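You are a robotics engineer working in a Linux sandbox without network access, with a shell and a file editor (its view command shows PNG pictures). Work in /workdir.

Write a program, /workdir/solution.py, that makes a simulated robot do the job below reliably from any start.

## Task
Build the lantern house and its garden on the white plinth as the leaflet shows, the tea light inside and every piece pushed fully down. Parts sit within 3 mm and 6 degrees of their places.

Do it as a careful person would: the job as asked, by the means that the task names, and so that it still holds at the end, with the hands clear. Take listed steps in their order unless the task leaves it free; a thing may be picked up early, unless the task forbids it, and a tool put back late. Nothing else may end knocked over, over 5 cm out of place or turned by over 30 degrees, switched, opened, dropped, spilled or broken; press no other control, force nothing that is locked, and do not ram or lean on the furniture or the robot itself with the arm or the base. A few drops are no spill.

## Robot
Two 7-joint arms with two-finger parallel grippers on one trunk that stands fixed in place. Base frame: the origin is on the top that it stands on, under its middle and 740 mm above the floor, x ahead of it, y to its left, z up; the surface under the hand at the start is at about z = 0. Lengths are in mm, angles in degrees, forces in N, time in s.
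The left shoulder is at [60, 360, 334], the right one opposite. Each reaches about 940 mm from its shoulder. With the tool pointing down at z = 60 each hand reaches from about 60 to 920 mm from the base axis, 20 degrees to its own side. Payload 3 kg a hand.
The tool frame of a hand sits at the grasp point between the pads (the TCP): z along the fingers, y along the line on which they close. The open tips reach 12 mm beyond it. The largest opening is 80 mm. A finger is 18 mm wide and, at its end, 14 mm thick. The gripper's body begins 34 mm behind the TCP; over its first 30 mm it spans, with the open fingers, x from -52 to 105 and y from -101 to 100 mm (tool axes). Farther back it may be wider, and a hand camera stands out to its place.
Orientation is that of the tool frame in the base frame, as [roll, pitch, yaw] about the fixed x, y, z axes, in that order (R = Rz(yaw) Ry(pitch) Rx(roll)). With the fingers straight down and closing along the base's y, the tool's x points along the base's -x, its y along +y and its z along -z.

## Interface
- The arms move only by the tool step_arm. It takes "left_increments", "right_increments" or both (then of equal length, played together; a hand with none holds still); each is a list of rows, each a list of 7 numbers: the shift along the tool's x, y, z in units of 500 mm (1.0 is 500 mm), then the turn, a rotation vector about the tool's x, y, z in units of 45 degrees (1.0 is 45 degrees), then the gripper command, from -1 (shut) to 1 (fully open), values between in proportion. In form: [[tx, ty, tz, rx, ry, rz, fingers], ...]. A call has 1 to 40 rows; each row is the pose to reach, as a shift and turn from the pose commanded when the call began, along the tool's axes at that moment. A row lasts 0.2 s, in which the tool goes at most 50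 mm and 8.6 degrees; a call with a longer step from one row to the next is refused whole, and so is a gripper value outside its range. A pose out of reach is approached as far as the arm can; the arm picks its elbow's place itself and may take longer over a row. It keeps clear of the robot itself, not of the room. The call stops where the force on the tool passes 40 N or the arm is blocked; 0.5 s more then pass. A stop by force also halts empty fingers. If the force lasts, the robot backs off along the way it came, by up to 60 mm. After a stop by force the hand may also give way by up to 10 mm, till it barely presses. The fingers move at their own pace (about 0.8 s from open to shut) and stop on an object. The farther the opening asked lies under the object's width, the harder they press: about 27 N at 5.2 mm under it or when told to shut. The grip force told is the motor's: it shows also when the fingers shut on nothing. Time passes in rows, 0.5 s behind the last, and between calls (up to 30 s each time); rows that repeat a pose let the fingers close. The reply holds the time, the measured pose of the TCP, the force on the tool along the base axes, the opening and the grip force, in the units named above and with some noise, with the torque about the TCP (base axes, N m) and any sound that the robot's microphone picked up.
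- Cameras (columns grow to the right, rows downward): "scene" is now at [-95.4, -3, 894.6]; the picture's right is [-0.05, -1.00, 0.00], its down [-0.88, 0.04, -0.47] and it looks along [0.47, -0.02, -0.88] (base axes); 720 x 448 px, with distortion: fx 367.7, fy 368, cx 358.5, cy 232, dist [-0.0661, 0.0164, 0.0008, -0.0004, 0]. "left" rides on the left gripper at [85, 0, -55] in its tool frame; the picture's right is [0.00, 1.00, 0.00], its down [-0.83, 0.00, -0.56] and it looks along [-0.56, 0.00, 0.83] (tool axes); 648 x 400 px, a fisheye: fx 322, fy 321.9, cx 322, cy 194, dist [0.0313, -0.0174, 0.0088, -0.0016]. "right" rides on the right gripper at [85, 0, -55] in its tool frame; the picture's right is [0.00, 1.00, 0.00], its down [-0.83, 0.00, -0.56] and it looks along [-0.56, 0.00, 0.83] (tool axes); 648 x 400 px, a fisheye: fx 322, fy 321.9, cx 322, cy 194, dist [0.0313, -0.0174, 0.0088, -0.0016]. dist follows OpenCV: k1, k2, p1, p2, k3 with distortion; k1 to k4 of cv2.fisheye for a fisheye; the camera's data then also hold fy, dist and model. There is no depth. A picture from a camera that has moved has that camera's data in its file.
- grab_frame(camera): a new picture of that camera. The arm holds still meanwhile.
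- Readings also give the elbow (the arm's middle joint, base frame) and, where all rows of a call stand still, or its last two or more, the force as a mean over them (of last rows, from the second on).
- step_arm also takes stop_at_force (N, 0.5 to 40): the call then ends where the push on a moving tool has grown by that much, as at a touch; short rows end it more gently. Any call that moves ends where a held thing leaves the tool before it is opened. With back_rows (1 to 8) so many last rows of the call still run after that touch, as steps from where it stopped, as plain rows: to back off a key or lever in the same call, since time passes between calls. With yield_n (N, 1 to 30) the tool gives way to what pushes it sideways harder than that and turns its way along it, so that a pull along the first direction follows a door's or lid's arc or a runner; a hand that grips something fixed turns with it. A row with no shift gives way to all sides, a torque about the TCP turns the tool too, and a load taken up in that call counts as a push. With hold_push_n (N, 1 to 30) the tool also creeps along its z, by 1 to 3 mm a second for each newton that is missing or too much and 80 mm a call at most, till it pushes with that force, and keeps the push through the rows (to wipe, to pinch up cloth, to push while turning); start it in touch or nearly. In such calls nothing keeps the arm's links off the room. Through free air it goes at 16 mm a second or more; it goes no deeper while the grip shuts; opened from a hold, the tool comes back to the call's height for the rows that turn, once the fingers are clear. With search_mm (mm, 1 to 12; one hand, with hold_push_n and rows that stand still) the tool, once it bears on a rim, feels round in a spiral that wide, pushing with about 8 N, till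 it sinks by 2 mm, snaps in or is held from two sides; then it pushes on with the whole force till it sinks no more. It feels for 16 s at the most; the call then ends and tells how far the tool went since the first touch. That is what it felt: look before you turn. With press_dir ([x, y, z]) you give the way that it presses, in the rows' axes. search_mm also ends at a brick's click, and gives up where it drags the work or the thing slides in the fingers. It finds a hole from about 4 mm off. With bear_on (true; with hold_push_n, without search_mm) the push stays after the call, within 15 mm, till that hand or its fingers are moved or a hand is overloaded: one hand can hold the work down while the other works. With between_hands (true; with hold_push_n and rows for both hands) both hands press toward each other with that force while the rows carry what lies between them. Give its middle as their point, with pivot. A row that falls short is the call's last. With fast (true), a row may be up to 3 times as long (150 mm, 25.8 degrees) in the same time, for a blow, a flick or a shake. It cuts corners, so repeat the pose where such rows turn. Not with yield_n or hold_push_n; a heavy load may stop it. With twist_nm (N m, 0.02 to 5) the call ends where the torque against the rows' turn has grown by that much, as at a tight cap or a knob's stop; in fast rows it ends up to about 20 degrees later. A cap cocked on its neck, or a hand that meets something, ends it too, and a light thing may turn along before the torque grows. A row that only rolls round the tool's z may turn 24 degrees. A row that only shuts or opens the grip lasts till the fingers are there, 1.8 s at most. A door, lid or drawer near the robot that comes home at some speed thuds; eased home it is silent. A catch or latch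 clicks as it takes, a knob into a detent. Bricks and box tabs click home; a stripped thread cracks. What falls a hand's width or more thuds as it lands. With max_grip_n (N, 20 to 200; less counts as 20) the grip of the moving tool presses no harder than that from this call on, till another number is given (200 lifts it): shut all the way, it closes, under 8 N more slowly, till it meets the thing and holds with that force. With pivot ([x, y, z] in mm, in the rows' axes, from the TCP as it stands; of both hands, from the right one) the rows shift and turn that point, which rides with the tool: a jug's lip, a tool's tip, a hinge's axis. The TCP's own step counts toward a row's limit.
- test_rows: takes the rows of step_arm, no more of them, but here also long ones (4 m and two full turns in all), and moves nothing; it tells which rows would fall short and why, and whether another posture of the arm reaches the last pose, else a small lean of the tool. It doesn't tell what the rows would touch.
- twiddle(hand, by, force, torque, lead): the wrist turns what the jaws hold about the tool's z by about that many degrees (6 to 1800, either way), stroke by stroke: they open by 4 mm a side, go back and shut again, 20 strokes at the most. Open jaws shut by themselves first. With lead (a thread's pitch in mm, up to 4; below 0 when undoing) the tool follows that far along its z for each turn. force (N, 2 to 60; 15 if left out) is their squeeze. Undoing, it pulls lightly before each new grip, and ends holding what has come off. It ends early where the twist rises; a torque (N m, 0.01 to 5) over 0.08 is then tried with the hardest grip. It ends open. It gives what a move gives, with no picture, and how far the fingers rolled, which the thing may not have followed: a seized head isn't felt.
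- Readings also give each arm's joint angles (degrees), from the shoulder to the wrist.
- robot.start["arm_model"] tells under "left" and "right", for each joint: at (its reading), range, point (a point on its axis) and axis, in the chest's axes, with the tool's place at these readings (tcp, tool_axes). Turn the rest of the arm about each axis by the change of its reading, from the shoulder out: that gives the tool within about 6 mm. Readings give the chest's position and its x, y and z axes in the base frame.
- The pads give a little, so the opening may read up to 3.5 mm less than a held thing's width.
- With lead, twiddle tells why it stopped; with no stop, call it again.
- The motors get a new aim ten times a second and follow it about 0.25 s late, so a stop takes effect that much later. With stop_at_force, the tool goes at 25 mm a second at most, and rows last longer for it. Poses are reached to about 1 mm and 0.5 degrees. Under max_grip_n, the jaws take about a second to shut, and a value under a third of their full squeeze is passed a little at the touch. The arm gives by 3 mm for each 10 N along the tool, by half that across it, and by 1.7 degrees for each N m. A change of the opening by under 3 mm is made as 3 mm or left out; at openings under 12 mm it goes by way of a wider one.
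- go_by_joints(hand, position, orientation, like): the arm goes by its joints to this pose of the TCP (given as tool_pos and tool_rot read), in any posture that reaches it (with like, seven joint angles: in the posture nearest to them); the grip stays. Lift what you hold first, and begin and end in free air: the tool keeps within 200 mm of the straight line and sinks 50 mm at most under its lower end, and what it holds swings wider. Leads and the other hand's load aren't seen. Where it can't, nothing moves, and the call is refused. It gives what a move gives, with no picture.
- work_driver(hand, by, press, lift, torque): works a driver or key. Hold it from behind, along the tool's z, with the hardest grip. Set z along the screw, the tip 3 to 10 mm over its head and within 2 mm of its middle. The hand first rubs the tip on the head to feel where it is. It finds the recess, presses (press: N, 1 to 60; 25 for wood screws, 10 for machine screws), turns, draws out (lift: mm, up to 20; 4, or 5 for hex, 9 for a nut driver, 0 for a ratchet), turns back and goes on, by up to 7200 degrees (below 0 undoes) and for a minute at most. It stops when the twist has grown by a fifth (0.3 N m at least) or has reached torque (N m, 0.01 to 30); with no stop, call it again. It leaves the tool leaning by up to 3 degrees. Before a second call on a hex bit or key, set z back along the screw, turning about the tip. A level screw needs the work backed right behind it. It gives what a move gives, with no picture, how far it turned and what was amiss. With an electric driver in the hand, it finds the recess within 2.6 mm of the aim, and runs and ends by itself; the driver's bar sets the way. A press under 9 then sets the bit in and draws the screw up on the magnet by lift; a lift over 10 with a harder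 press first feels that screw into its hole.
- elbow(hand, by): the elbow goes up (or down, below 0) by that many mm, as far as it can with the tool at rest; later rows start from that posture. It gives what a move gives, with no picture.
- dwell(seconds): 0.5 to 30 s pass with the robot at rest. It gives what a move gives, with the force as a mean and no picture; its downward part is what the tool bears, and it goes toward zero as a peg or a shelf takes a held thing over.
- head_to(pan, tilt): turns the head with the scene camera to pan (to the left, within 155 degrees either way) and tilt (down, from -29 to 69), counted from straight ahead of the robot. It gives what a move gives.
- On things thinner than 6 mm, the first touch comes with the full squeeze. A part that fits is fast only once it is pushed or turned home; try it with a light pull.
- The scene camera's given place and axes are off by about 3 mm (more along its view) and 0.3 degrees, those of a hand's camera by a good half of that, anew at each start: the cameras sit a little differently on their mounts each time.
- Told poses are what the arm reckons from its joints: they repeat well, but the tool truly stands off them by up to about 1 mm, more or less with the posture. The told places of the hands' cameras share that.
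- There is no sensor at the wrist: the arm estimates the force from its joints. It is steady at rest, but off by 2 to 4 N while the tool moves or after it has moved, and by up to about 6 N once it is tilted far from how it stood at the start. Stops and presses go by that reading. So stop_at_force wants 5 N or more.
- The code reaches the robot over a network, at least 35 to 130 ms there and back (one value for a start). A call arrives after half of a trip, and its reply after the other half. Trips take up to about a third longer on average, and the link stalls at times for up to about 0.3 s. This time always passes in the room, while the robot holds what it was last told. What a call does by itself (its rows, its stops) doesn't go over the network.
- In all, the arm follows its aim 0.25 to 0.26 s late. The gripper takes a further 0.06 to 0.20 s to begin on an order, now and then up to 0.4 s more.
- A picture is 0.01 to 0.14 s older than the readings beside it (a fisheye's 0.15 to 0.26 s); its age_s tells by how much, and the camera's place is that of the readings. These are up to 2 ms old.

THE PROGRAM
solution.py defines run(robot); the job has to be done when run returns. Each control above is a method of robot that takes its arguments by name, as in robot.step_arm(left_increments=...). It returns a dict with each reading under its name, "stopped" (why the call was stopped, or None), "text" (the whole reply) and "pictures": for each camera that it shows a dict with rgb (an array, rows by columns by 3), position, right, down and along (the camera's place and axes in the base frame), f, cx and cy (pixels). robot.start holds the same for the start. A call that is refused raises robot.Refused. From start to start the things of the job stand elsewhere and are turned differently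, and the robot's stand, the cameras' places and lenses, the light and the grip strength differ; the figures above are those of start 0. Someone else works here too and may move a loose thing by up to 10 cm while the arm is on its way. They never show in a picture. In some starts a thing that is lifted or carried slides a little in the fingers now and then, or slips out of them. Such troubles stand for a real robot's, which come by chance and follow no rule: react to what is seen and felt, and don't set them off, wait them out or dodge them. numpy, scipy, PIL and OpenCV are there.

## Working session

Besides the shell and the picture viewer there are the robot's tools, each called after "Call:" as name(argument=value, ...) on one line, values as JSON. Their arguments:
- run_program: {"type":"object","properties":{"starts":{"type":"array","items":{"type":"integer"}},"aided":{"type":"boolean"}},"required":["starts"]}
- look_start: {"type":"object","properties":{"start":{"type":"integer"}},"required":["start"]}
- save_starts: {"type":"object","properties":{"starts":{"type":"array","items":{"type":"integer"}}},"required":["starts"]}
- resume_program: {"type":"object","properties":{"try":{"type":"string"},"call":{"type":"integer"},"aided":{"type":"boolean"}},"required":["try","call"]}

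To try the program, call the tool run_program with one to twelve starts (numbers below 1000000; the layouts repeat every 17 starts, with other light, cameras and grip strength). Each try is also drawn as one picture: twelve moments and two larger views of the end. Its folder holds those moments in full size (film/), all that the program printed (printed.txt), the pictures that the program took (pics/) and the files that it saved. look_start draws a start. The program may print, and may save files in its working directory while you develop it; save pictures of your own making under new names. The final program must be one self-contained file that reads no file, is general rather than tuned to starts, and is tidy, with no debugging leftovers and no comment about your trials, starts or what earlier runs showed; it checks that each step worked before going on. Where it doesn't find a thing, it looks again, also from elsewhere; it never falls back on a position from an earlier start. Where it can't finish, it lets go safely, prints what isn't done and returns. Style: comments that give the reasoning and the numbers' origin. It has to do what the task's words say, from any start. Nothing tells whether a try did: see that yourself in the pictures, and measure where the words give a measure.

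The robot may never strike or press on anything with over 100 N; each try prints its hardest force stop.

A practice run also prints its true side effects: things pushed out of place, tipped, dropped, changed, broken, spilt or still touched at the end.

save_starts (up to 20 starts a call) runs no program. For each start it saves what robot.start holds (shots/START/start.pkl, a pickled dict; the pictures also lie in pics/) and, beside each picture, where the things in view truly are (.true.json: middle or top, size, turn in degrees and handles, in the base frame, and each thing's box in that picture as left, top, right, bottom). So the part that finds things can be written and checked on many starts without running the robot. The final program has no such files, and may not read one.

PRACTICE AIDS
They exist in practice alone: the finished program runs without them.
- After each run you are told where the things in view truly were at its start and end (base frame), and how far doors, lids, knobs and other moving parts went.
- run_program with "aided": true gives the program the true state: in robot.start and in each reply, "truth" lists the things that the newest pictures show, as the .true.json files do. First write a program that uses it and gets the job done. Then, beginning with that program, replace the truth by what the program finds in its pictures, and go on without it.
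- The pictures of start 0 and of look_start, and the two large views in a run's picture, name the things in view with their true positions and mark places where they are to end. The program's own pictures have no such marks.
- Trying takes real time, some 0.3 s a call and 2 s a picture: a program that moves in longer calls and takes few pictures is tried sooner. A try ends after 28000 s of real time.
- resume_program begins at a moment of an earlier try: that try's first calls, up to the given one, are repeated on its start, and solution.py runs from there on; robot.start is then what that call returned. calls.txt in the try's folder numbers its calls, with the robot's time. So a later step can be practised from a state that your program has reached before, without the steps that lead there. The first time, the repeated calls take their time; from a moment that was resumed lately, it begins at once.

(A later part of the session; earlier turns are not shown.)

```bash
cd /workdir; cat dev/d_motion.py
```

```text
# ---------------------------------------------------------------------------
# The arms: kinematics, clearance and motion
# ---------------------------------------------------------------------------

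KEEP_OFF = 9  # the robot halts a hand 9 to 30 mm short of the balls that stand for its links here


def hand_boxes(opening):
    """The hand as boxes (low corner, high corner) in the tool frame.

    The outer bounds are the gripper's stated ones; how they split into body,
    side box and camera is measured in a side view of the hand.
    """
    half = opening / 2
    return np.array([
        [[-9.5, half, -8], [9.5, half + 15, 12]], [[-9.5, -half - 15, -8], [9.5, -half, 12]],      # tips
        [[-10.5, half + 2, -34], [10.5, half + 27, -8]], [[-10.5, -half - 27, -34], [10.5, -half - 2, -8]],
        [[-22, -102, -135], [22, 102, -34]],     # body, with the flange's knob and cable
        [[-52, -22, -86], [-22, 22, -40]],       # box on the body's back
        [[62, -22, -90], [112, 22, -36]],        # camera
        [[22, -12, -106], [90, 12, -62]],        # its bracket
        [[-45, -45, -160], [45, 45, -106]]], float)  # flange


def box_gap(boxes, points, enough=15):
    """The least distance from any of the points to any of the boxes, counted up to what is enough."""
    points = np.ascontiguousarray(points.T)
    low, high = boxes[:, 0, :, None], boxes[:, 1, :, None]
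    points = np.compress(((points > low.min(0) - enough) & (points < high.max(0) + enough)).all(0), points, 1)
    beyond = np.maximum(np.maximum(low - points, points - high), 0)
    return np.sqrt((beyond ** 2).sum(1).min(initial=enough ** 2))


def box_points(boxes, spacing):
    """Points on the surfaces of boxes."""
    clouds = []
    for low, high in np.asarray(boxes, float):
        steps = [np.linspace(a, b, int(np.ceil((b - a) / spacing)) + 1) for a, b in zip(low, high)]
        grid = np.stack(np.meshgrid(*steps), -1).reshape(-1, 3)
        clouds.append(grid[((grid == low) | (grid == high)).any(1)])
    return np.vstack(clouds)


def drum_points(x, y, radius, height):
    """Points on the side of an upright cylinder."""
    return [(*point, z) for z in range(0, height + 1, 10) for point in circle(x, y, radius, radius)]


# The head's motor, bracket, mast and camera, which turn with its pan, as the cameras see them.
HEAD_BOXES = np.array([[[-36, -36, 0], [36, 36, 88]], [[-140, -30, 87], [79, 30, 110]],
                       [[-80, -25, 110], [20, 25, 400]], [[-170, -60, 400], [-10, 60, 950]]])
HEAD = np.vstack([box_points(HEAD_BOXES, 10), drum_points(0, 0, 50, 50)])
# The space round each arm's foot that the robot itself keeps its hands out of, as test_rows tells it.
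FEET = np.array(drum_points(66, 354, 97, 120) + drum_points(66, -354, 97, 120))


def box_shape(boxes):
    return Shape([face for low, high in boxes for face in prism(
        oblong(*(low + high)[:2] / 2, *(high - low)[:2]), low[2], high[2], "unknown")], 50)


# The robot's own parts, as they hide things in a picture.
HEAD_SHAPE, FINGER_SHAPE = box_shape(HEAD_BOXES[:3]), box_shape(hand_boxes(0)[[0, 2]])
BODY_SHAPE, HAND_SHAPE = box_shape(hand_boxes(0)[4:5]), box_shape(hand_boxes(0)[4:])
DISC_SHAPE = Shape(prism(circle(0, 0, 1, 14), -1, 0, "unknown")[:1])


class Chain:
    """Kinematics of one arm, for many postures at once, from robot.start["arm_model"]."""

    def __init__(self, model, chest):
        self.at = np.array(model["at"])
        self.low, self.high = np.array(model["range"]).T
        self.point = apply(chest, model["point"])
        self.axis = unit(np.array(model["axis"]) @ chest[:3, :3].T)
        self.tool = chest @ frame(model["tcp"], np.array(model["tool_axes"][2]), model["tool_axes"][0])
        self.skew = np.cross(np.eye(3), self.axis[:, None])
        # The links as balls (link, centre, radius). The forearm's slim half runs on the arm's inner side.
        shoulder, _, upper, elbow, wrist, _, flange = self.point
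        inner = -self.axis[5] * np.sign(shoulder[1])
        back = self.axis[4] * np.sign(self.axis[4] @ (elbow - wrist))
        balls = [(0, shoulder - [0, 0, drop], radius) for drop, radius in ((310, 100), (240, 78), (170, 68), (100, 72))]
        balls += [(0, shoulder + side * self.axis[1], 68) for side in (-65, 0, 65)]
        balls += [(2, shoulder + share * (upper - shoulder), 68) for share in (0.3, 0.55, 0.8)]
        balls += [(3, elbow + side * self.axis[3], 65) for side in (-50, 50)]
        balls += [(4, wrist + along * back + out * inner, radius) for along, out, radius in (
            (320, 0, 62), (230, 0, 62), (150, 50, 55), (75, 85, 48), (0, 75, 58), (0, 0, 55))]
        balls += [(5, flange - up * self.tool[:3, 2], 55) for up in (55, 100, 140)]
        self.ball_link, self.ball_centre, self.ball_radius = (np.array(column) for column in zip(*balls))

    def links(self, postures):
        """How each link has moved from the model's posture (n x 7 x 4 x 4)."""
        angle = np.radians(np.atleast_2d(postures) - self.at)[..., None, None]
        turn = np.eye(3) + np.sin(angle) * self.skew + (1 - np.cos(angle)) * (self.skew @ self.skew)
        links = np.zeros(turn.shape[:2] + (4, 4))
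        links[..., :3, :3], links[..., 3, 3] = turn, 1
        links[..., :3, 3] = self.point - (turn @ self.point[..., None])[..., 0]
        for joint in range(1, 7):
            links[:, joint] = links[:, joint - 1] @ links[:, joint]
        return links

    def tools(self, postures):
        return self.links(postures)[:, 6] @ self.tool

    def balls(self, postures):
        links = self.links(postures)[:, self.ball_link]
        return (links[..., :3, :3] @ self.ball_centre[..., None])[..., 0] + links[..., :3, 3]

    def solve(self, goal, postures, rounds):
        """Damped least squares from each posture; gives the postures and which of them reach the goal."""
        for _ in range(rounds):
            links = self.links(postures)
            tools = links[:, 6] @ self.tool
            axes = (links[..., :3, :3] @ self.axis[..., None])[..., 0]
            points = (links[..., :3, :3] @ self.point[..., None])[..., 0] + links[..., :3, 3]
            # 300 mm of shift weigh as much as a radian of turn.
            jacobian = np.concatenate([np.cross(axes, tools[:, None, :3, 3] - points) / 300, axes], -1)
            turn = Rotation.from_matrix(goal[:3, :3] @ np.swapaxes(tools[:, :3, :3], 1, 2)).as_rotvec()
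            error = np.c_[(goal[:3, 3] - tools[:, :3, 3]) / 300, turn]
            if np.abs(error).max() < 1e-4:
                break
            for _ in range(2):  # the second pass does without the joints that press on a limit
                square = np.swapaxes(jacobian, 1, 2) @ jacobian + 1e-3 * np.eye(6)
                step = np.degrees(jacobian @ np.linalg.solve(square, error[..., None]))[..., 0]
                jacobian = jacobian * ~(((postures <= self.low + 1) & (step < 0))
                                        | ((postures >= self.high - 1) & (step > 0)))[..., None]
            step /= np.maximum(1, np.abs(step).max(1, keepdims=True) / 25)
            postures = np.clip(postures + step, self.low + 1, self.high - 1)
        return postures, norm(error, axis=1) < 2e-3

    def strain(self, postures):
        """A cost that grows near joint limits, with a stretched arm and with a twisted one."""
        room = np.minimum(postures - self.low, self.high - postures)
        return (np.exp(-room / 7).sum(1) * 6 + np.exp(-(postures[:, 3] - 30) / 10) * 4
                + np.clip((18 - postures[:, 5]) / 5, 0, 5) + (postures[:, 2] / 90) ** 2 + (postures[:, 4] / 140) ** 2)


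class Arm:
    """One arm: its readings, what it holds, and moves that keep clear of what the room holds."""

    def __init__(self, robot, name, room):
        self.robot, self.name, self.room = robot, name, room
        axes = np.array(robot.start["chest axes"])
        self.chain = Chain(robot.start["arm_model"][name], frame(robot.start["chest position"], axes[2], axes[0]))
        self.side = np.sign(self.chain.point[0, 1])
        self.other = None
        self.load = None       # the thing in the fingers
        self.hold = None       # its pose in the tool frame
        self.grip_width = 0.0  # its width between the pads
        self.tries = 0         # to seat it with this grip
        self.claims = []       # postures that it is about to take
        self.missed = []       # poses that it has failed to reach; later plans shun them
        self.read(robot.start)
        self.opening = min(self.width, 80.0)  # as commanded
        camera = robot.start["pictures"][name]
        self.mount = inverse(self.tool) @ frame(camera["position"], np.array(camera["along"]), camera["right"])
        # Parked, the arm hides next to nothing of the table from the scene camera.
        self.parked = self.chain.solve(pose(380, 470 * self.side, 400, yaw=15 * self.side) @ DOWN,
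                                       np.array([[0.0, -10, 0, 125, 0, 60, 0]]), 40)[0][0]
        self.found = np.tile(self.parked, (4, 1))  # the latest postures that took a wide search

    def read(self, reply):
        self.reply = reply
        self.tool = pose(*reply[self.name + "_tool_pos"], *reply[self.name + "_tool_rot"])
        self.posture = np.array(reply[self.name + "_joint angles"])
        self.force = np.array(reply[self.name + "_contact_force"])
        self.width = reply[self.name + "_width"]
        if self.load is not None:
            self.load.pose = self.tool @ self.hold

    @contextlib.contextmanager
    def supposing(self, **changes):
        """Plans made within take the arm to be in another state."""
        if "posture" in changes:
            changes["tool"] = self.chain.tools(changes["posture"])[0]
        before = {name: getattr(self, name) for name in changes}
        vars(self).update(changes)
        try:
            yield
        finally:
            vars(self).update(before)

    def call(self, control, **arguments):
        reply = control(**arguments)
        self.read(reply)
        self.other.read(reply)
        return reply["stopped"]

    def shapes(self, eye, own_camera):
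        """The arm as placed shapes for a drawing; each ball of the links is a disc that faces the eye."""
        shapes = [(BODY_SHAPE if own_camera else HAND_SHAPE, self.tool)]
        shapes += [(FINGER_SHAPE, self.tool @ pose(yaw=yaw) @ pose(y=self.width / 2)) for yaw in (0, 180)]
        for centre, radius in zip(self.chain.balls(self.posture)[0], 1.15 * self.chain.ball_radius):
            shapes.append((DISC_SHAPE, frame(centre, eye - centre, [1, 2, 3]) @ np.diag([radius] * 3 + [1])))
        return shapes

    # Straight moves

    def rows(self, goals):
        steps = [between(self.tool, goal) / [500, 500, 500, 45, 45, 45] for goal in goals]
        return {self.name + "_increments": [[*step.tolist(), float(self.opening / 40 - 1)] for step in steps]}

    def follow(self, goals, **options):
        """One row per pose; gives the reason if the call was stopped."""
        return self.call(self.robot.step_arm, **self.rows(goals), **options)

    def line(self, goal, pace=25.0, **options):
        return self.follow(strides(self.tool, goal, pace), **options)

    def rehearse(self, goal):
        """Asks the robot whether it would go straight there and back, as it picks its elbow's place itself."""
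        rows = self.rows(strides(self.tool, goal, 10) + strides(goal, self.tool, 10))
        if "fall short" in self.robot.test_rows(**rows)["text"]:
            self.missed += [self.tool, goal]
            raise Trouble(f"the {self.name} arm would not get all the way")

    def move(self, goal, pace=25.0):
        """A straight move through free air, checked."""
        self.check(goal, self.line(goal, pace))

    def check(self, goal, stopped):
        distance, angle = apart(self.tool, goal)
        if stopped or distance > 6 or angle > 3:
            self.missed += [] if stopped else [goal]
            raise Trouble(f"the {self.name} arm did not arrive ({stopped or 'out of reach'})")

    def fingers(self, opening, **options):
        self.opening = float(np.clip(opening, 0, 80))
        self.follow([self.tool], **options)

    def grips(self):
        """Whether the opening fits the held part: the pads give by up to 3.5 mm, and shut they read 0."""
        return max(0.8, self.grip_width - 4.5) < self.width < self.grip_width + 4

    def check_grip(self):
        if not self.grips():
            raise Trouble(f"the {self.load.name} has slipped out of the fingers")

    def forget_load(self):
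        part, self.load = self.load, None
        part.held = False
        return part

    # Planned moves

    def obstacles(self, with_other=True):
        """Points on the room's things and the other hand, and the other arm's balls with their radii."""
        other = self.other
        postures = np.array([other.posture] + other.claims if with_other else [other.parked])
        points = np.vstack([self.room.points(), *apply(other.chain.tools(postures), other.outline())])
        return cKDTree(points), np.vstack(other.chain.balls(postures)), np.tile(other.chain.ball_radius, len(postures))

    def hand_gap(self, tools, obstacles):
        """The free distance round the hand and its load in each pose."""
        tree, balls, radii = obstacles
        hand = apply(tools, self.outline())
        return np.min([tree.query(hand, distance_upper_bound=60)[0], self.room.inside(hand),
                       (distances(hand, balls) - radii).min(2) - KEEP_OFF], (0, 2))

    def body_gap(self, postures, obstacles):
        """The free distance round the links in each posture, and between the hand and the robot itself."""
        chain, (tree, theirs, their_radii) = self.chain, obstacles
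        balls, radii = chain.balls(postures), chain.ball_radius
        hand = apply(chain.tools(postures), self.outline())
        moving, trunk, foot = chain.ball_link >= 2, chain.ball_link <= 2, chain.ball_link == 0
        near = np.min([tree.query(balls[:, moving], distance_upper_bound=130)[0], self.room.inside(balls[:, moving]),
                       (distances(balls[:, moving], theirs) - their_radii).min(2)], 0) - radii[moving]
        # The forearm passes close by the arm's own foot in many good postures, so that gap counts fourfold.
        forearm = distances(balls[:, -7:-4], balls[:, foot]) - radii[-7:-4, None] - radii[foot]
        return np.min([near.min(1) - KEEP_OFF, 4 * forearm.min((1, 2)),
                       (distances(hand, theirs) - their_radii).min((1, 2)) - KEEP_OFF,
                       (distances(hand, balls[:, trunk]) - radii[trunk]).min((1, 2)) - KEEP_OFF,
                       (distances(balls[:, -4:], balls[:, trunk]) - radii[trunk]).min((1, 2)) - 55 - KEEP_OFF], 0)

    def outline(self):
        """Points on the hand and its load, in the tool frame."""
        points = box_points(hand_boxes(self.width), 30)
        return points if self.load is None else np.vstack([points, apply(self.hold, self.load.shape.sparse)])

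    def way_in(self, goals):
        """These poses, led in from straight above, from where the hand and its load have 28 mm of room."""
        above = np.array([raised(goals[0], height) for height in range(0, 181, 20)])
        tree, balls, _ = self.obstacles()
        gaps = self.hand_gap(above, (tree, balls, 0))  # going up gains nothing on the other arm
        top = np.argmax(gaps >= min(28, gaps.max() - 3))
        return list(above[top:0:-3]) + goals

    def best_posture(self, goals, margin=4.0):
        """(cost, posture at the first pose) for running straight through these poses; the cost may be endless."""
        chain, obstacles, best = self.chain, self.obstacles(), (np.inf, None)
        if self.hand_gap(goals[0][None], obstacles)[0] < margin:
            return best
        run = goals[:1] + [tool for start, end in zip(goals, goals[1:]) for tool in strides(start, end, 35)]
        reach = goals[-1][:3, 3] - chain.point[0]
        usual = [np.degrees(np.arctan2(reach[1], reach[0])) * chain.axis[0, 2], 10, 0, 125, 0, 50, -45]
        for count, spread in ((48, 1), (96, 1.8)):
            seeds = usual + RANDOM.normal(size=(count, 7)) * spread * [45, 30, 45, 20, 55, 25, 90]
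            # A posture that was hard to find for a plan has to be found again when the plan is carried out.
            seeds[:5] = self.posture, *self.found[np.argsort(np.abs(
                (chain.tools(self.found) - goals[0]) / [1, 1, 1, 200]).sum((1, 2)))[:4]]
            # The last pose is the tightest, so the postures are found there and followed back.
            postures, reached = chain.solve(goals[-1], np.clip(seeds, chain.low, chain.high), 30)
            best = min(best, self.follow_back(run, postures[reached], obstacles, margin), key=lambda result: result[0])
            if best[0] < 8 or not reached.any():
                break
        if best[0] < np.inf and spread > 1:
            self.found = np.vstack([best[1], self.found[:200]])
        return best

    def follow_back(self, goals, postures, obstacles, margin):
        costs = np.zeros(len(postures))
        for goal in goals[::-1]:
            if len(postures):
                before = postures
                postures, free = self.chain.solve(goal, postures, 8)
                gaps = self.body_gap(postures, obstacles)
                costs = np.maximum(costs, self.chain.strain(postures) + np.abs(postures - before).max(1) / 60
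                                   + np.maximum(22 - gaps, 0) / 4 + np.maximum(8 - gaps, 0))
                free &= gaps > (margin if goal is goals[0] else 2)
                postures, costs = postures[free], costs[free]
        if len(postures) == 0:
            return np.inf, None
        costs += np.abs(postures - self.posture).max(1) / 150
        costs += 4 * sum(max(apart(goal, missed)) < 25 for goal in goals for missed in self.missed)
        return costs.min(), postures[costs.argmin()]

    def route(self, goal):
        """Postures that lead to the goal posture along free, straight lines in joint space."""
        chain, ends, obstacles = self.chain, np.array([self.posture, goal]), self.obstacles()
        end_place = chain.tools(ends)[:, :3, 3]

        def gaps(postures):
            """The room round the hand and round the links, and how safe a place it is to lose a part in."""
            tools = chain.tools(postures)
            safety = np.minimum(self.room.from_edge(tools[:, :3, 3]), 550 - tools[:, 2, 3])
            return np.c_[self.hand_gap(tools, obstacles), self.body_gap(postures, obstacles),
                         np.maximum(safety, 0 if self.load else np.inf)]

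        def free(postures):
            # Near an end, no more room is asked for than that end itself has.
            away = distances(chain.tools(postures)[:, :3, 3], end_place)[..., None]
            needed = (np.minimum(0.75 * end_gaps, 1.2 * end_gaps) - 1 + away * margins / 280).min(1)
            return (gaps(postures) >= np.minimum(margins, needed)).all(1)

        def scatter(postures, spread):
            return np.clip(postures + RANDOM.normal(size=postures.shape) * spread, chain.low + 8, chain.high - 8)

        # The hand needs 35 mm, as the points on it lie 30 mm apart; the links' balls make do with less.
        # Lost at the arm's full pace, a part flies and tumbles some 200 mm, so it is carried low and off the edge.
        end_gaps = gaps(ends)
        for search, margins in ((way_by_one_via, (35, 30, 200)), (way_by_one_via, (35, 15, 150)),
                                (way_by_trees, (35, 12, 100)), (way_by_trees, (30, 8, 0)), (way_by_trees, (30, 5, 0))):
            way = search(*ends, free, scatter)
            if way:
                return way
        self.missed.append(chain.tools(goal)[0])
        raise Trouble(f"the {self.name} arm finds no free way")

    def go(self, posture):
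        goal = self.chain.tools(posture)[0]
        angles = Rotation.from_matrix(goal[:3, :3]).as_euler("xyz", degrees=True)
        return self.call(self.robot.go_by_joints, hand=self.name, position=goal[:3, 3].tolist(),
                         orientation=angles.tolist(), like=posture.tolist())

    def swing(self, posture):
        """Goes by the joints, in pieces whose bow stays well inside what go_by_joints allows.

        Gives False if the robot has taken another posture for the same pose, from which the rest may not be free.
        """
        start = self.posture
        way = self.chain.tools(np.linspace(start, posture, 9))
        places, stopped = way[:, :3, 3], "refused"
        bow = norm(places - np.linspace(places[0], places[-1], 9), axis=1).max()
        if bow < 130 and places[:, 2].min() > places[[0, -1], 2].min() - 30:
            try:
                stopped = self.go(posture)
            except self.robot.Refused:
                print('REFUSED', self.name, start, posture, self.other.posture)  # DEV
                if np.abs(posture - start).max() < 20:  # over so short a piece, rows keep the posture too
                    stopped = self.follow(way[1:])
        if stopped == "refused":
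            return self.swing((start + posture) / 2) and self.swing(posture)
        if stopped and (self.load is None or self.grips()):  # it has run into something, and backs out
            with contextlib.suppress(self.robot.Refused):
                self.go(start)
        self.check(way[-1], stopped)
        if np.abs(posture - self.posture).max() > 6: print('OFF', self.name, start, posture, self.posture)  # DEV
        return np.abs(posture - self.posture).max() < 12

    def travel(self, posture):
        goal = self.chain.tools(posture)[0]
        for _ in range(4):
            if (np.abs(posture - self.posture).max() < 0.5 or all(map(self.swing, self.route(posture)))
                    or max(apart(self.tool, goal)) < 3):
                return
        self.missed.append(goal)
        raise Trouble(f"the {self.name} arm does not keep to its way")

    def rise(self):
        """Goes straight up out of whatever surrounds the hand."""
        way = self.way_in([self.tool])
        if len(way) > 1:
            self.line(way[0], 15)

    def park(self, may_ask=True):
        """Goes to its parking posture. If that fails, the other arm is asked out of the way first."""
        try:
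            if apart(self.tool, self.chain.tools(self.parked)[0])[0] > 20:
                self.rise()
                self.travel(self.parked)
        except Trouble:
            if not may_ask:
                raise
            self.other.park(may_ask=False)
            self.park(may_ask=False)


def free_share(start, end, free):
    """How much of the straight line between two postures is free, from its start on."""
    way = np.linspace(start, end, int(np.abs(end - start).max() / 2.5) + 3)
    for first in range(0, len(way), 12):
        blocked = np.flatnonzero(~free(way[first:first + 12]))
        if len(blocked):
            return (first + blocked[0] - 1) / (len(way) - 1)
    return 1


def way_by_one_via(start, goal, free, scatter):
    """The straight way, or one with a single small detour."""
    if free_share(start, goal, free) == 1:
        return [goal]
    for spread in (12, 25):
        vias = scatter(start + RANDOM.random((120, 1)) * (goal - start), spread)
        vias = vias[free(vias)]
        for via in vias[np.argsort(norm(vias - start, axis=1) + norm(vias - goal, axis=1))][:20]:
            if free_share(goal, via, free) == 1 and free_share(start, via, free) == 1:
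                return [via, goal]
    return []


def way_by_trees(start, goal, free, scatter):
    """Grows a tree of free ways from each end till the two meet (RRT-Connect), then cuts the corners."""
    trees = [[start]], [[goal]]
    for i in range(160):
        tree = trees[i % 2]
        target, tips = scatter(tree[RANDOM.integers(len(tree))][-1], RANDOM.choice([12, 35])), []
        for tree in (tree, trees[1 - i % 2]):
            branch = min(tree, key=lambda way: norm(way[-1] - target))
            share = free_share(branch[-1], target, free)
            if share < 1:
                target = branch[-1] + 0.8 * share * (target - branch[-1])
                if share <= 0 or np.abs(target - branch[-1]).max() < 4:
                    break
            tree.append(branch + [target])
            tips.append(share)
        if tips[1:] == [1]:
            rest, way = trees[0][-1][1:] + trees[1][-1][-2::-1], [start]
            while rest:
                far = next(j for j in reversed(range(len(rest))) if j == 0 or free_share(way[-1], rest[j], free) == 1)
                way, rest = way + [rest[far]], rest[far + 1:]
            return way[1:]
    return []


def distances(first, second):
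    """All distances between two sets of points (... x n x m)."""
    squares = (first ** 2).sum(-1)[..., None] + (second ** 2).sum(-1)[..., None, :]
    return np.sqrt(np.maximum(squares - 2 * first @ np.swapaxes(second, -1, -2), 0))
```

```bash
cd /workdir; cat dev/a_head.py dev/c_room.py
```

```text
"""Builds the lantern house and its garden on the plinth, in the leaflet's order."""
import contextlib
import copy
import itertools
from dataclasses import dataclass, replace

import cv2
import numpy as np
from scipy.spatial import cKDTree
from scipy.spatial.transform import Rotation


class Trouble(Exception):
    """A step did not work; the caller looks again and retries, or gives up."""


# ---------------------------------------------------------------------------
# Poses: 4 x 4 matrices, in mm and degrees
# ---------------------------------------------------------------------------

def pose(x=0.0, y=0.0, z=0.0, roll=0.0, pitch=0.0, yaw=0.0):
    result = np.eye(4)
    result[:3, :3] = Rotation.from_euler("xyz", [roll, pitch, yaw], degrees=True).as_matrix()
    result[:3, 3] = x, y, z
    return result


def frame(origin, z_axis, x_towards):
    """The pose at origin with this z axis and its x as near to x_towards as can be."""
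    result = np.eye(4)
    result[:3, 2] = unit(z_axis)
    result[:3, 1] = unit(np.cross(z_axis, x_towards))
    result[:3, 0] = np.cross(result[:3, 1], result[:3, 2])
    result[:3, 3] = origin
    return result


def twist(step):
    """The pose for a shift and a rotation vector (six numbers), or a stack of such."""
    step = np.array(step, float)
    result = np.tile(np.eye(4), step.shape[:-1] + (1, 1))
    result[..., :3, :3] = Rotation.from_rotvec(step[..., 3:], degrees=True).as_matrix()
    result[..., :3, 3] = step[..., :3]
    return result


def between(start, end):
    """The shift and rotation vector, in start's axes, that lead from start to end."""
    change = inverse(start) @ end
    return np.r_[change[:3, 3], Rotation.from_matrix(change[:3, :3]).as_rotvec(degrees=True)]


def apart(start, end):
    """Distance and angle between two poses."""
    step = between(start, end)
    return norm(step[:3]), norm(step[3:])


def strides(start, end, pace):
    """Poses along the straight way to the end, at most pace mm and 6 degrees apart as far as 40 of them allow."""
    distance, angle = apart(start, end)
    count = int(min(39, max(distance / pace, angle / 6))) + 1
    return list(start @ twist(np.outer(np.arange(1, count + 1) / count, between(start, end))))


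def apply(transform, points):
    """Transforms points (n x 3) by one pose or by a stack of poses."""
    return np.asarray(points) @ np.swapaxes(transform[..., :3, :3], -1, -2) + transform[..., None, :3, 3]


def spot(transform, point):
    return transform[:3, :3] @ point + transform[:3, 3]


def raised(transform, height):
    return pose(z=height) @ transform


def heading(transform):
    return np.degrees(np.arctan2(transform[1, 0], transform[0, 0]))


def lean(transform):
    """The angle between a pose's z axis and the vertical."""
    return np.degrees(np.arccos(np.clip(transform[2, 2], -1, 1)))


def unit(vectors):
    return vectors / (norm(vectors, axis=-1, keepdims=True) + 1e-12)


inverse, norm = np.linalg.inv, np.linalg.norm
DOWN = pose(pitch=180)  # the tool with its fingers straight down
RANDOM = np.random.default_rng(0)


# ---------------------------------------------------------------------------
# The room: what stands where, and how it is found
# ---------------------------------------------------------------------------

# Doubts about a pose: shift along x, y, z in mm, then turn about them in degrees.
ON_TABLE = (4, 4, 0.1, 0.03, 0.03, 2)
AT_REST = (4, 4, 1.5, 2, 2, 5)
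ASKEW = (4, 4, 4, 6, 6, 6)
CELL = 4  # of the map of all that the arms can reach
GROUND = np.stack(np.meshgrid(np.arange(-100, 900, CELL), np.arange(-800, 800, CELL), [0], indexing="ij"), -1)[:, :, 0]


class Thing:
    def __init__(self, kind, base=None, place=None):
        self.kind, self.shape, self.name = kind, kind.shape, kind.name
        self.pose = None                      # None while it is lost
        self.base, self.place = base, place   # the board or plinth that it sits in, and where
        self.held = False

    @property
    def centre(self):
        return spot(self.pose, self.shape.centre)

    @property
    def points(self):
        return apply(self.pose, self.shape.sparse)


class Room:
    def __init__(self):
        self.plinth, self.leaflet = Thing(PLINTH), Thing(LEAFLET)
        self.boards = [Thing(kind) for kind, _ in BOARDS]
        self.bases = [self.plinth, *self.boards, self.leaflet]
        self.parts = [Thing(kind, base, pose(x, y, 8, yaw=90))
                      for base, (_, holders) in zip(self.boards, BOARDS) for kind, x, y, _ in holders]
        self.parts += [Thing(kind) for kind in (ROOF, SNOWMAN, CHIMNEY, TEA_LIGHT)]
        self.table = np.ones(GROUND.shape[:2], bool)
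        self.inland = np.ones(GROUND.shape[:2])  # how far each cell lies within the table's edge
        # Until the table has been seen, the hands keep above the tallest thing, the leaflet.
        self.floor, self.wall = 280.0, np.inf
        self.head = np.eye(4)

    def known(self, but=()):
        return [thing for thing in self.bases + self.parts if thing.pose is not None and thing not in but]

    def riders(self, base):
        return [part for part in self.parts if part.base is base]

    def points(self):
        return np.vstack([apply(self.head, HEAD)] + [thing.points for thing in self.known() if not thing.held])

    def fine_points(self, but, place, radius):
        things = [apply(thing.pose, thing.shape.dense) for thing in self.known([but])]
        points = np.vstack([apply(self.head, HEAD), FEET, *things])
        return points[norm(points - place, axis=1) < radius]

    def inside(self, points):
        """How far points are above the table and short of the wall behind it."""
        return np.minimum(points[..., 2] - self.floor, self.wall - points[..., 0])

    def from_edge(self, points):
        cell = np.clip((points[..., :2] - GROUND[0, 0, :2]) / CELL + 0.5, 0, np.array(self.table.shape) - 1).astype(int)
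        return self.inland[cell[..., 0], cell[..., 1]]

    def on_table(self, points):
        return self.from_edge(points) > 0

    def possible(self, thing):
        """False where a thing would lie in its twin, or behind the leaflet, whose print shows the parts too."""
        if thing in self.parts and self.leaflet.pose is not None:
            _, y, z = spot(inverse(self.leaflet.pose @ SHEET), thing.centre)
            if abs(y) < 210 and z < 0:
                return False
        return all(twin.kind is not thing.kind or norm(twin.centre - thing.centre) > 4 for twin in self.known([thing]))

    def settled(self, thing, poses, at_rest):
        """The poses raised out of the table, the boards and the plinth; at rest, also lowered onto them."""
        corners = apply(poses, thing.shape.corners)
        ground = np.zeros(corners.shape[:2])
        for base, top in zip(self.bases, (18, 8, 8)):
            if base.pose is not None and thing in self.parts:
                over = np.abs(apply(inverse(base.pose), corners)) < base.shape.corners.max(0)
                ground[over[..., 0] & over[..., 1]] = top
        poses[:, 2, 3] -= (corners[..., 2] - ground).min(1, initial=np.inf if at_rest else 0)
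        return poses

    def backdrops(self, views, without):
        return [Drawing(view, self, self.known(without)) for view in views]

    def find_table(self, view):
        """The table is the hull of the large blue areas; the wall stands at its far edge."""
        pixels = view.project(GROUND)
        blue = view.match[(*view.camera.index(pixels), MATERIALS.index("table"))]
        blue = cv2.GaussianBlur(blue * ((pixels > 0) & (pixels < view.camera.size)).all(-1), (0, 0), 2) > 0.6
        _, labels, stats, _ = cv2.connectedComponentsWithStats(cv2.morphologyEx(np.uint8(blue), cv2.MORPH_OPEN, np.ones((9, 9))))
        large = (labels > 0) & (stats[labels, cv2.CC_STAT_AREA] * CELL ** 2 > 150 ** 2)
        if not large.any():
            raise Trouble("the table is not in sight")
        hull = cv2.convexHull(cv2.findNonZero(np.uint8(large)))
        self.table = cv2.fillConvexPoly(np.zeros(large.shape, np.uint8), hull, 1) > 0
        self.inland = CELL * cv2.distanceTransform(np.pad(np.uint8(self.table), 1), cv2.DIST_L2, 5)[1:-1, 1:-1]
        self.wall = GROUND[self.table.sum(1) * CELL > 600, 0, 0].max(initial=500)

    def seeds(self, kind, backdrops, heights):
        """Places over the table where the kind's colours show and nothing known explains them, the likeliest first."""
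        places, votes = GROUND[:, :, None] + np.outer(heights, [0, 0, 1]), 0
        blur = max(kind.shape.radius / 2.5, 14) / CELL
        for backdrop in backdrops:
            view = backdrop.view
            index = view.camera.index(view.project(places))
            visible = self.table[..., None] & (backdrop.depth[index] > norm(places - view.eye, axis=-1) - 20)
            rival = backdrop.match(index)
            signs = [visible * np.maximum(view.match[(*index, MATERIALS.index(name))] - rival, 0) for name in kind.telltales]
            # A patch of the kind's size counts, a much wider one does not.
            blobs = [cv2.GaussianBlur(sign, (0, 0), blur) - cv2.GaussianBlur(sign, (0, 0), 2.5 * blur) for sign in signs]
            votes = votes + np.prod(np.maximum(blobs, 0) + 0.002, 0).reshape(visible.shape) ** (1 / len(signs))
        places, votes, seeds = places[self.table].reshape(-1, 3), votes[self.table].ravel(), []
        for _ in range(4):
            seeds.append(places[votes.argmax()])
            votes[norm(places[:, :2] - seeds[-1][:2], axis=1) < kind.shape.radius + 15] = 0
        return seeds

    def guesses(self, thing, patches, backdrops, at_rest):
        """The likeliest few, unlike each other, of many ways that the thing could lie round the seeds."""
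        kind, count = thing.kind, 900 if at_rest else 6000
        steps, guesses = RANDOM.normal(size=(count, 6)) * (5 + kind.shape.radius / 7), []
        if at_rest:
            steps[:, 3:] = np.linspace([0, 0, -180], [0, 0, 180], count)
            rests = np.array([pose(roll=roll, pitch=pitch) for roll, pitch in kind.rests])[np.arange(count) % len(kind.rests)]
            seeds = zip(self.seeds(kind, backdrops, [min(kind.shape.centre[2] + 4, 25)]), (4, 2, 2, 1))
        else:
            steps[:, 3:] = Rotation.from_quat(RANDOM.normal(size=(count, 4))).as_rotvec(degrees=True)
            rests, seeds = np.eye(4), zip(self.seeds(kind, backdrops, range(10, 140, 18)), (10, 2))
        for seed, share in seeds:
            poses, chosen = pose(*seed) @ twist(steps) @ rests @ pose(*-kind.shape.centre), []
            poses = self.settled(thing, poses, at_rest)
            gains = patches.gain(poses, backdrops) - ~self.on_table(poses[:, :3, 3])
            for i in np.argsort(-gains)[:60]:
                if len(chosen) < share and all(kind.apart(poses[i], other)[1] > 45 for other in chosen):
                    chosen.append(poses[i])
            guesses += chosen
        return guesses

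    def locate(self, thing, views, anywhere=False):
        """Gives a thing the pose that fits the views best, near its last one or anywhere, and tells how well it fits."""
        riders, last, loose = self.riders(thing), thing.pose, thing in self.parts
        backdrops = self.backdrops(views, [thing] + riders)
        shapes = [(thing.shape, np.eye(4))] + [(rider.shape, rider.place) for rider in riders]
        patches, results = Patches(shapes, 450), []

        def consider(guess, spread=None, at_rest=True):
            if spread:
                guess = climb(patches, backdrops, guess, pose(*spot(guess, thing.shape.centre)), spread,
                              lambda poses: self.settled(thing, poses, at_rest))
            thing.pose = guess
            self.carry_riders(thing)
            doubt = (AT_REST if at_rest else ASKEW) if loose else ON_TABLE
            verdict = fit([backdrop.with_things(riders) for backdrop in backdrops],
                          {thing: (pose(*thing.centre), doubt)})[thing]
            if not self.possible(thing):
                verdict.edges = 0
            results.append((verdict.merit + 10 * patches.gain(thing.pose, backdrops) / len(views), verdict, thing.pose))
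            results.sort(key=lambda result: (not result[1].good, -result[0]))

        def unsure():
            return not results[0][1].good or results[0][1].edges < 0.75

        shift = 3 + thing.shape.radius / 15
        if last is not None:
            consider(last if loose else pose(*last[:2, 3], yaw=heading(last)))
            if unsure():
                consider(last, (5, 5, 0, 0, 0, 3), not loose)
        if anywhere:
            tilt = 12 * (thing.shape.radius < 45) + 4 * loose  # a part may lie over a board's edge
            for guess in self.guesses(thing, Patches(shapes, 160), backdrops, at_rest=True):
                consider(guess, (shift, shift, 0, tilt, tilt, 12))
            if loose and len(views) > 1 and unsure():  # one that has fallen may lean on anything
                for guess in self.guesses(thing, Patches(shapes, 160), backdrops, at_rest=False):
                    consider(guess, (shift, shift, shift, 14, 14, 14), at_rest=False)
                for _, _, guess in results[:3]:
                    consider(guess, (3, 3, 3, 6, 6, 6), at_rest=False)
            if thing.kind in (PLINTH, CHIMNEY):  # these look much alike when turned
                consider(results[0][2] @ pose(yaw=180 / thing.kind.turns))
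        self.results = results  # DEV
        _, verdict, thing.pose = results[0]
        if thing.kind.turns > 2:  # a round part that lies is gripped from its x side
            thing.pose = frame(thing.pose[:3, 3], thing.pose[:3, 2], [0.05, 0, 1])
        self.carry_riders(thing)
        return verdict

    def remeasure(self, thing, views, anywhere=False):
        """Tells whether the views show a thing; only then is its pose changed."""
        last = thing.pose
        found = self.locate(thing, views, anywhere).good
        thing.pose = thing.pose if found else last
        self.carry_riders(thing)
        return found

    def stays(self, thing, views):
        """False if a thing should show in the views and does not. From afar, thin parts show few of their edges."""
        verdict = judge(thing, self.backdrops(views, [thing]))
        return verdict.seen < 0.4 or verdict.edges > (0.3 if thing in self.parts else 0.5)

    def sits(self, part, views):
        """Whether a part sits in its place, by a little less than the 3 mm and 6 degrees allowed; None if unclear."""
        base = part.base
        self.remeasure(base, views)
        backdrops = self.backdrops(views, [part, base])

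        def measure(doubt):
            return fit(backdrops, {part: (pose(*part.centre), doubt), base: (base.pose, ON_TABLE)})[part], part.pose

        # It is taken to stand upright and fully down, unless another pose fits clearly better.
        verdict, measured = measure(ON_TABLE)
        if verdict.edges < 0.75 and self.remeasure(part, views):
            free = measure(AT_REST)
            if free[0].edges > verdict.edges + 0.08:
                verdict, measured = free
        self.carry_riders(base)
        distance, angle = part.kind.apart(measured, part.pose)
        self.last = verdict, between(part.pose, measured), distance  # DEV
        if verdict.good:
            part.pose = measured
            return bool(distance < 2.5 and angle < 5)
        return False if verdict.seen > 0.4 and verdict.edges < 0.4 else None

    def carry_riders(self, base):
        for rider in self.riders(base):
            rider.pose = None if base.pose is None else base.pose @ rider.place
```

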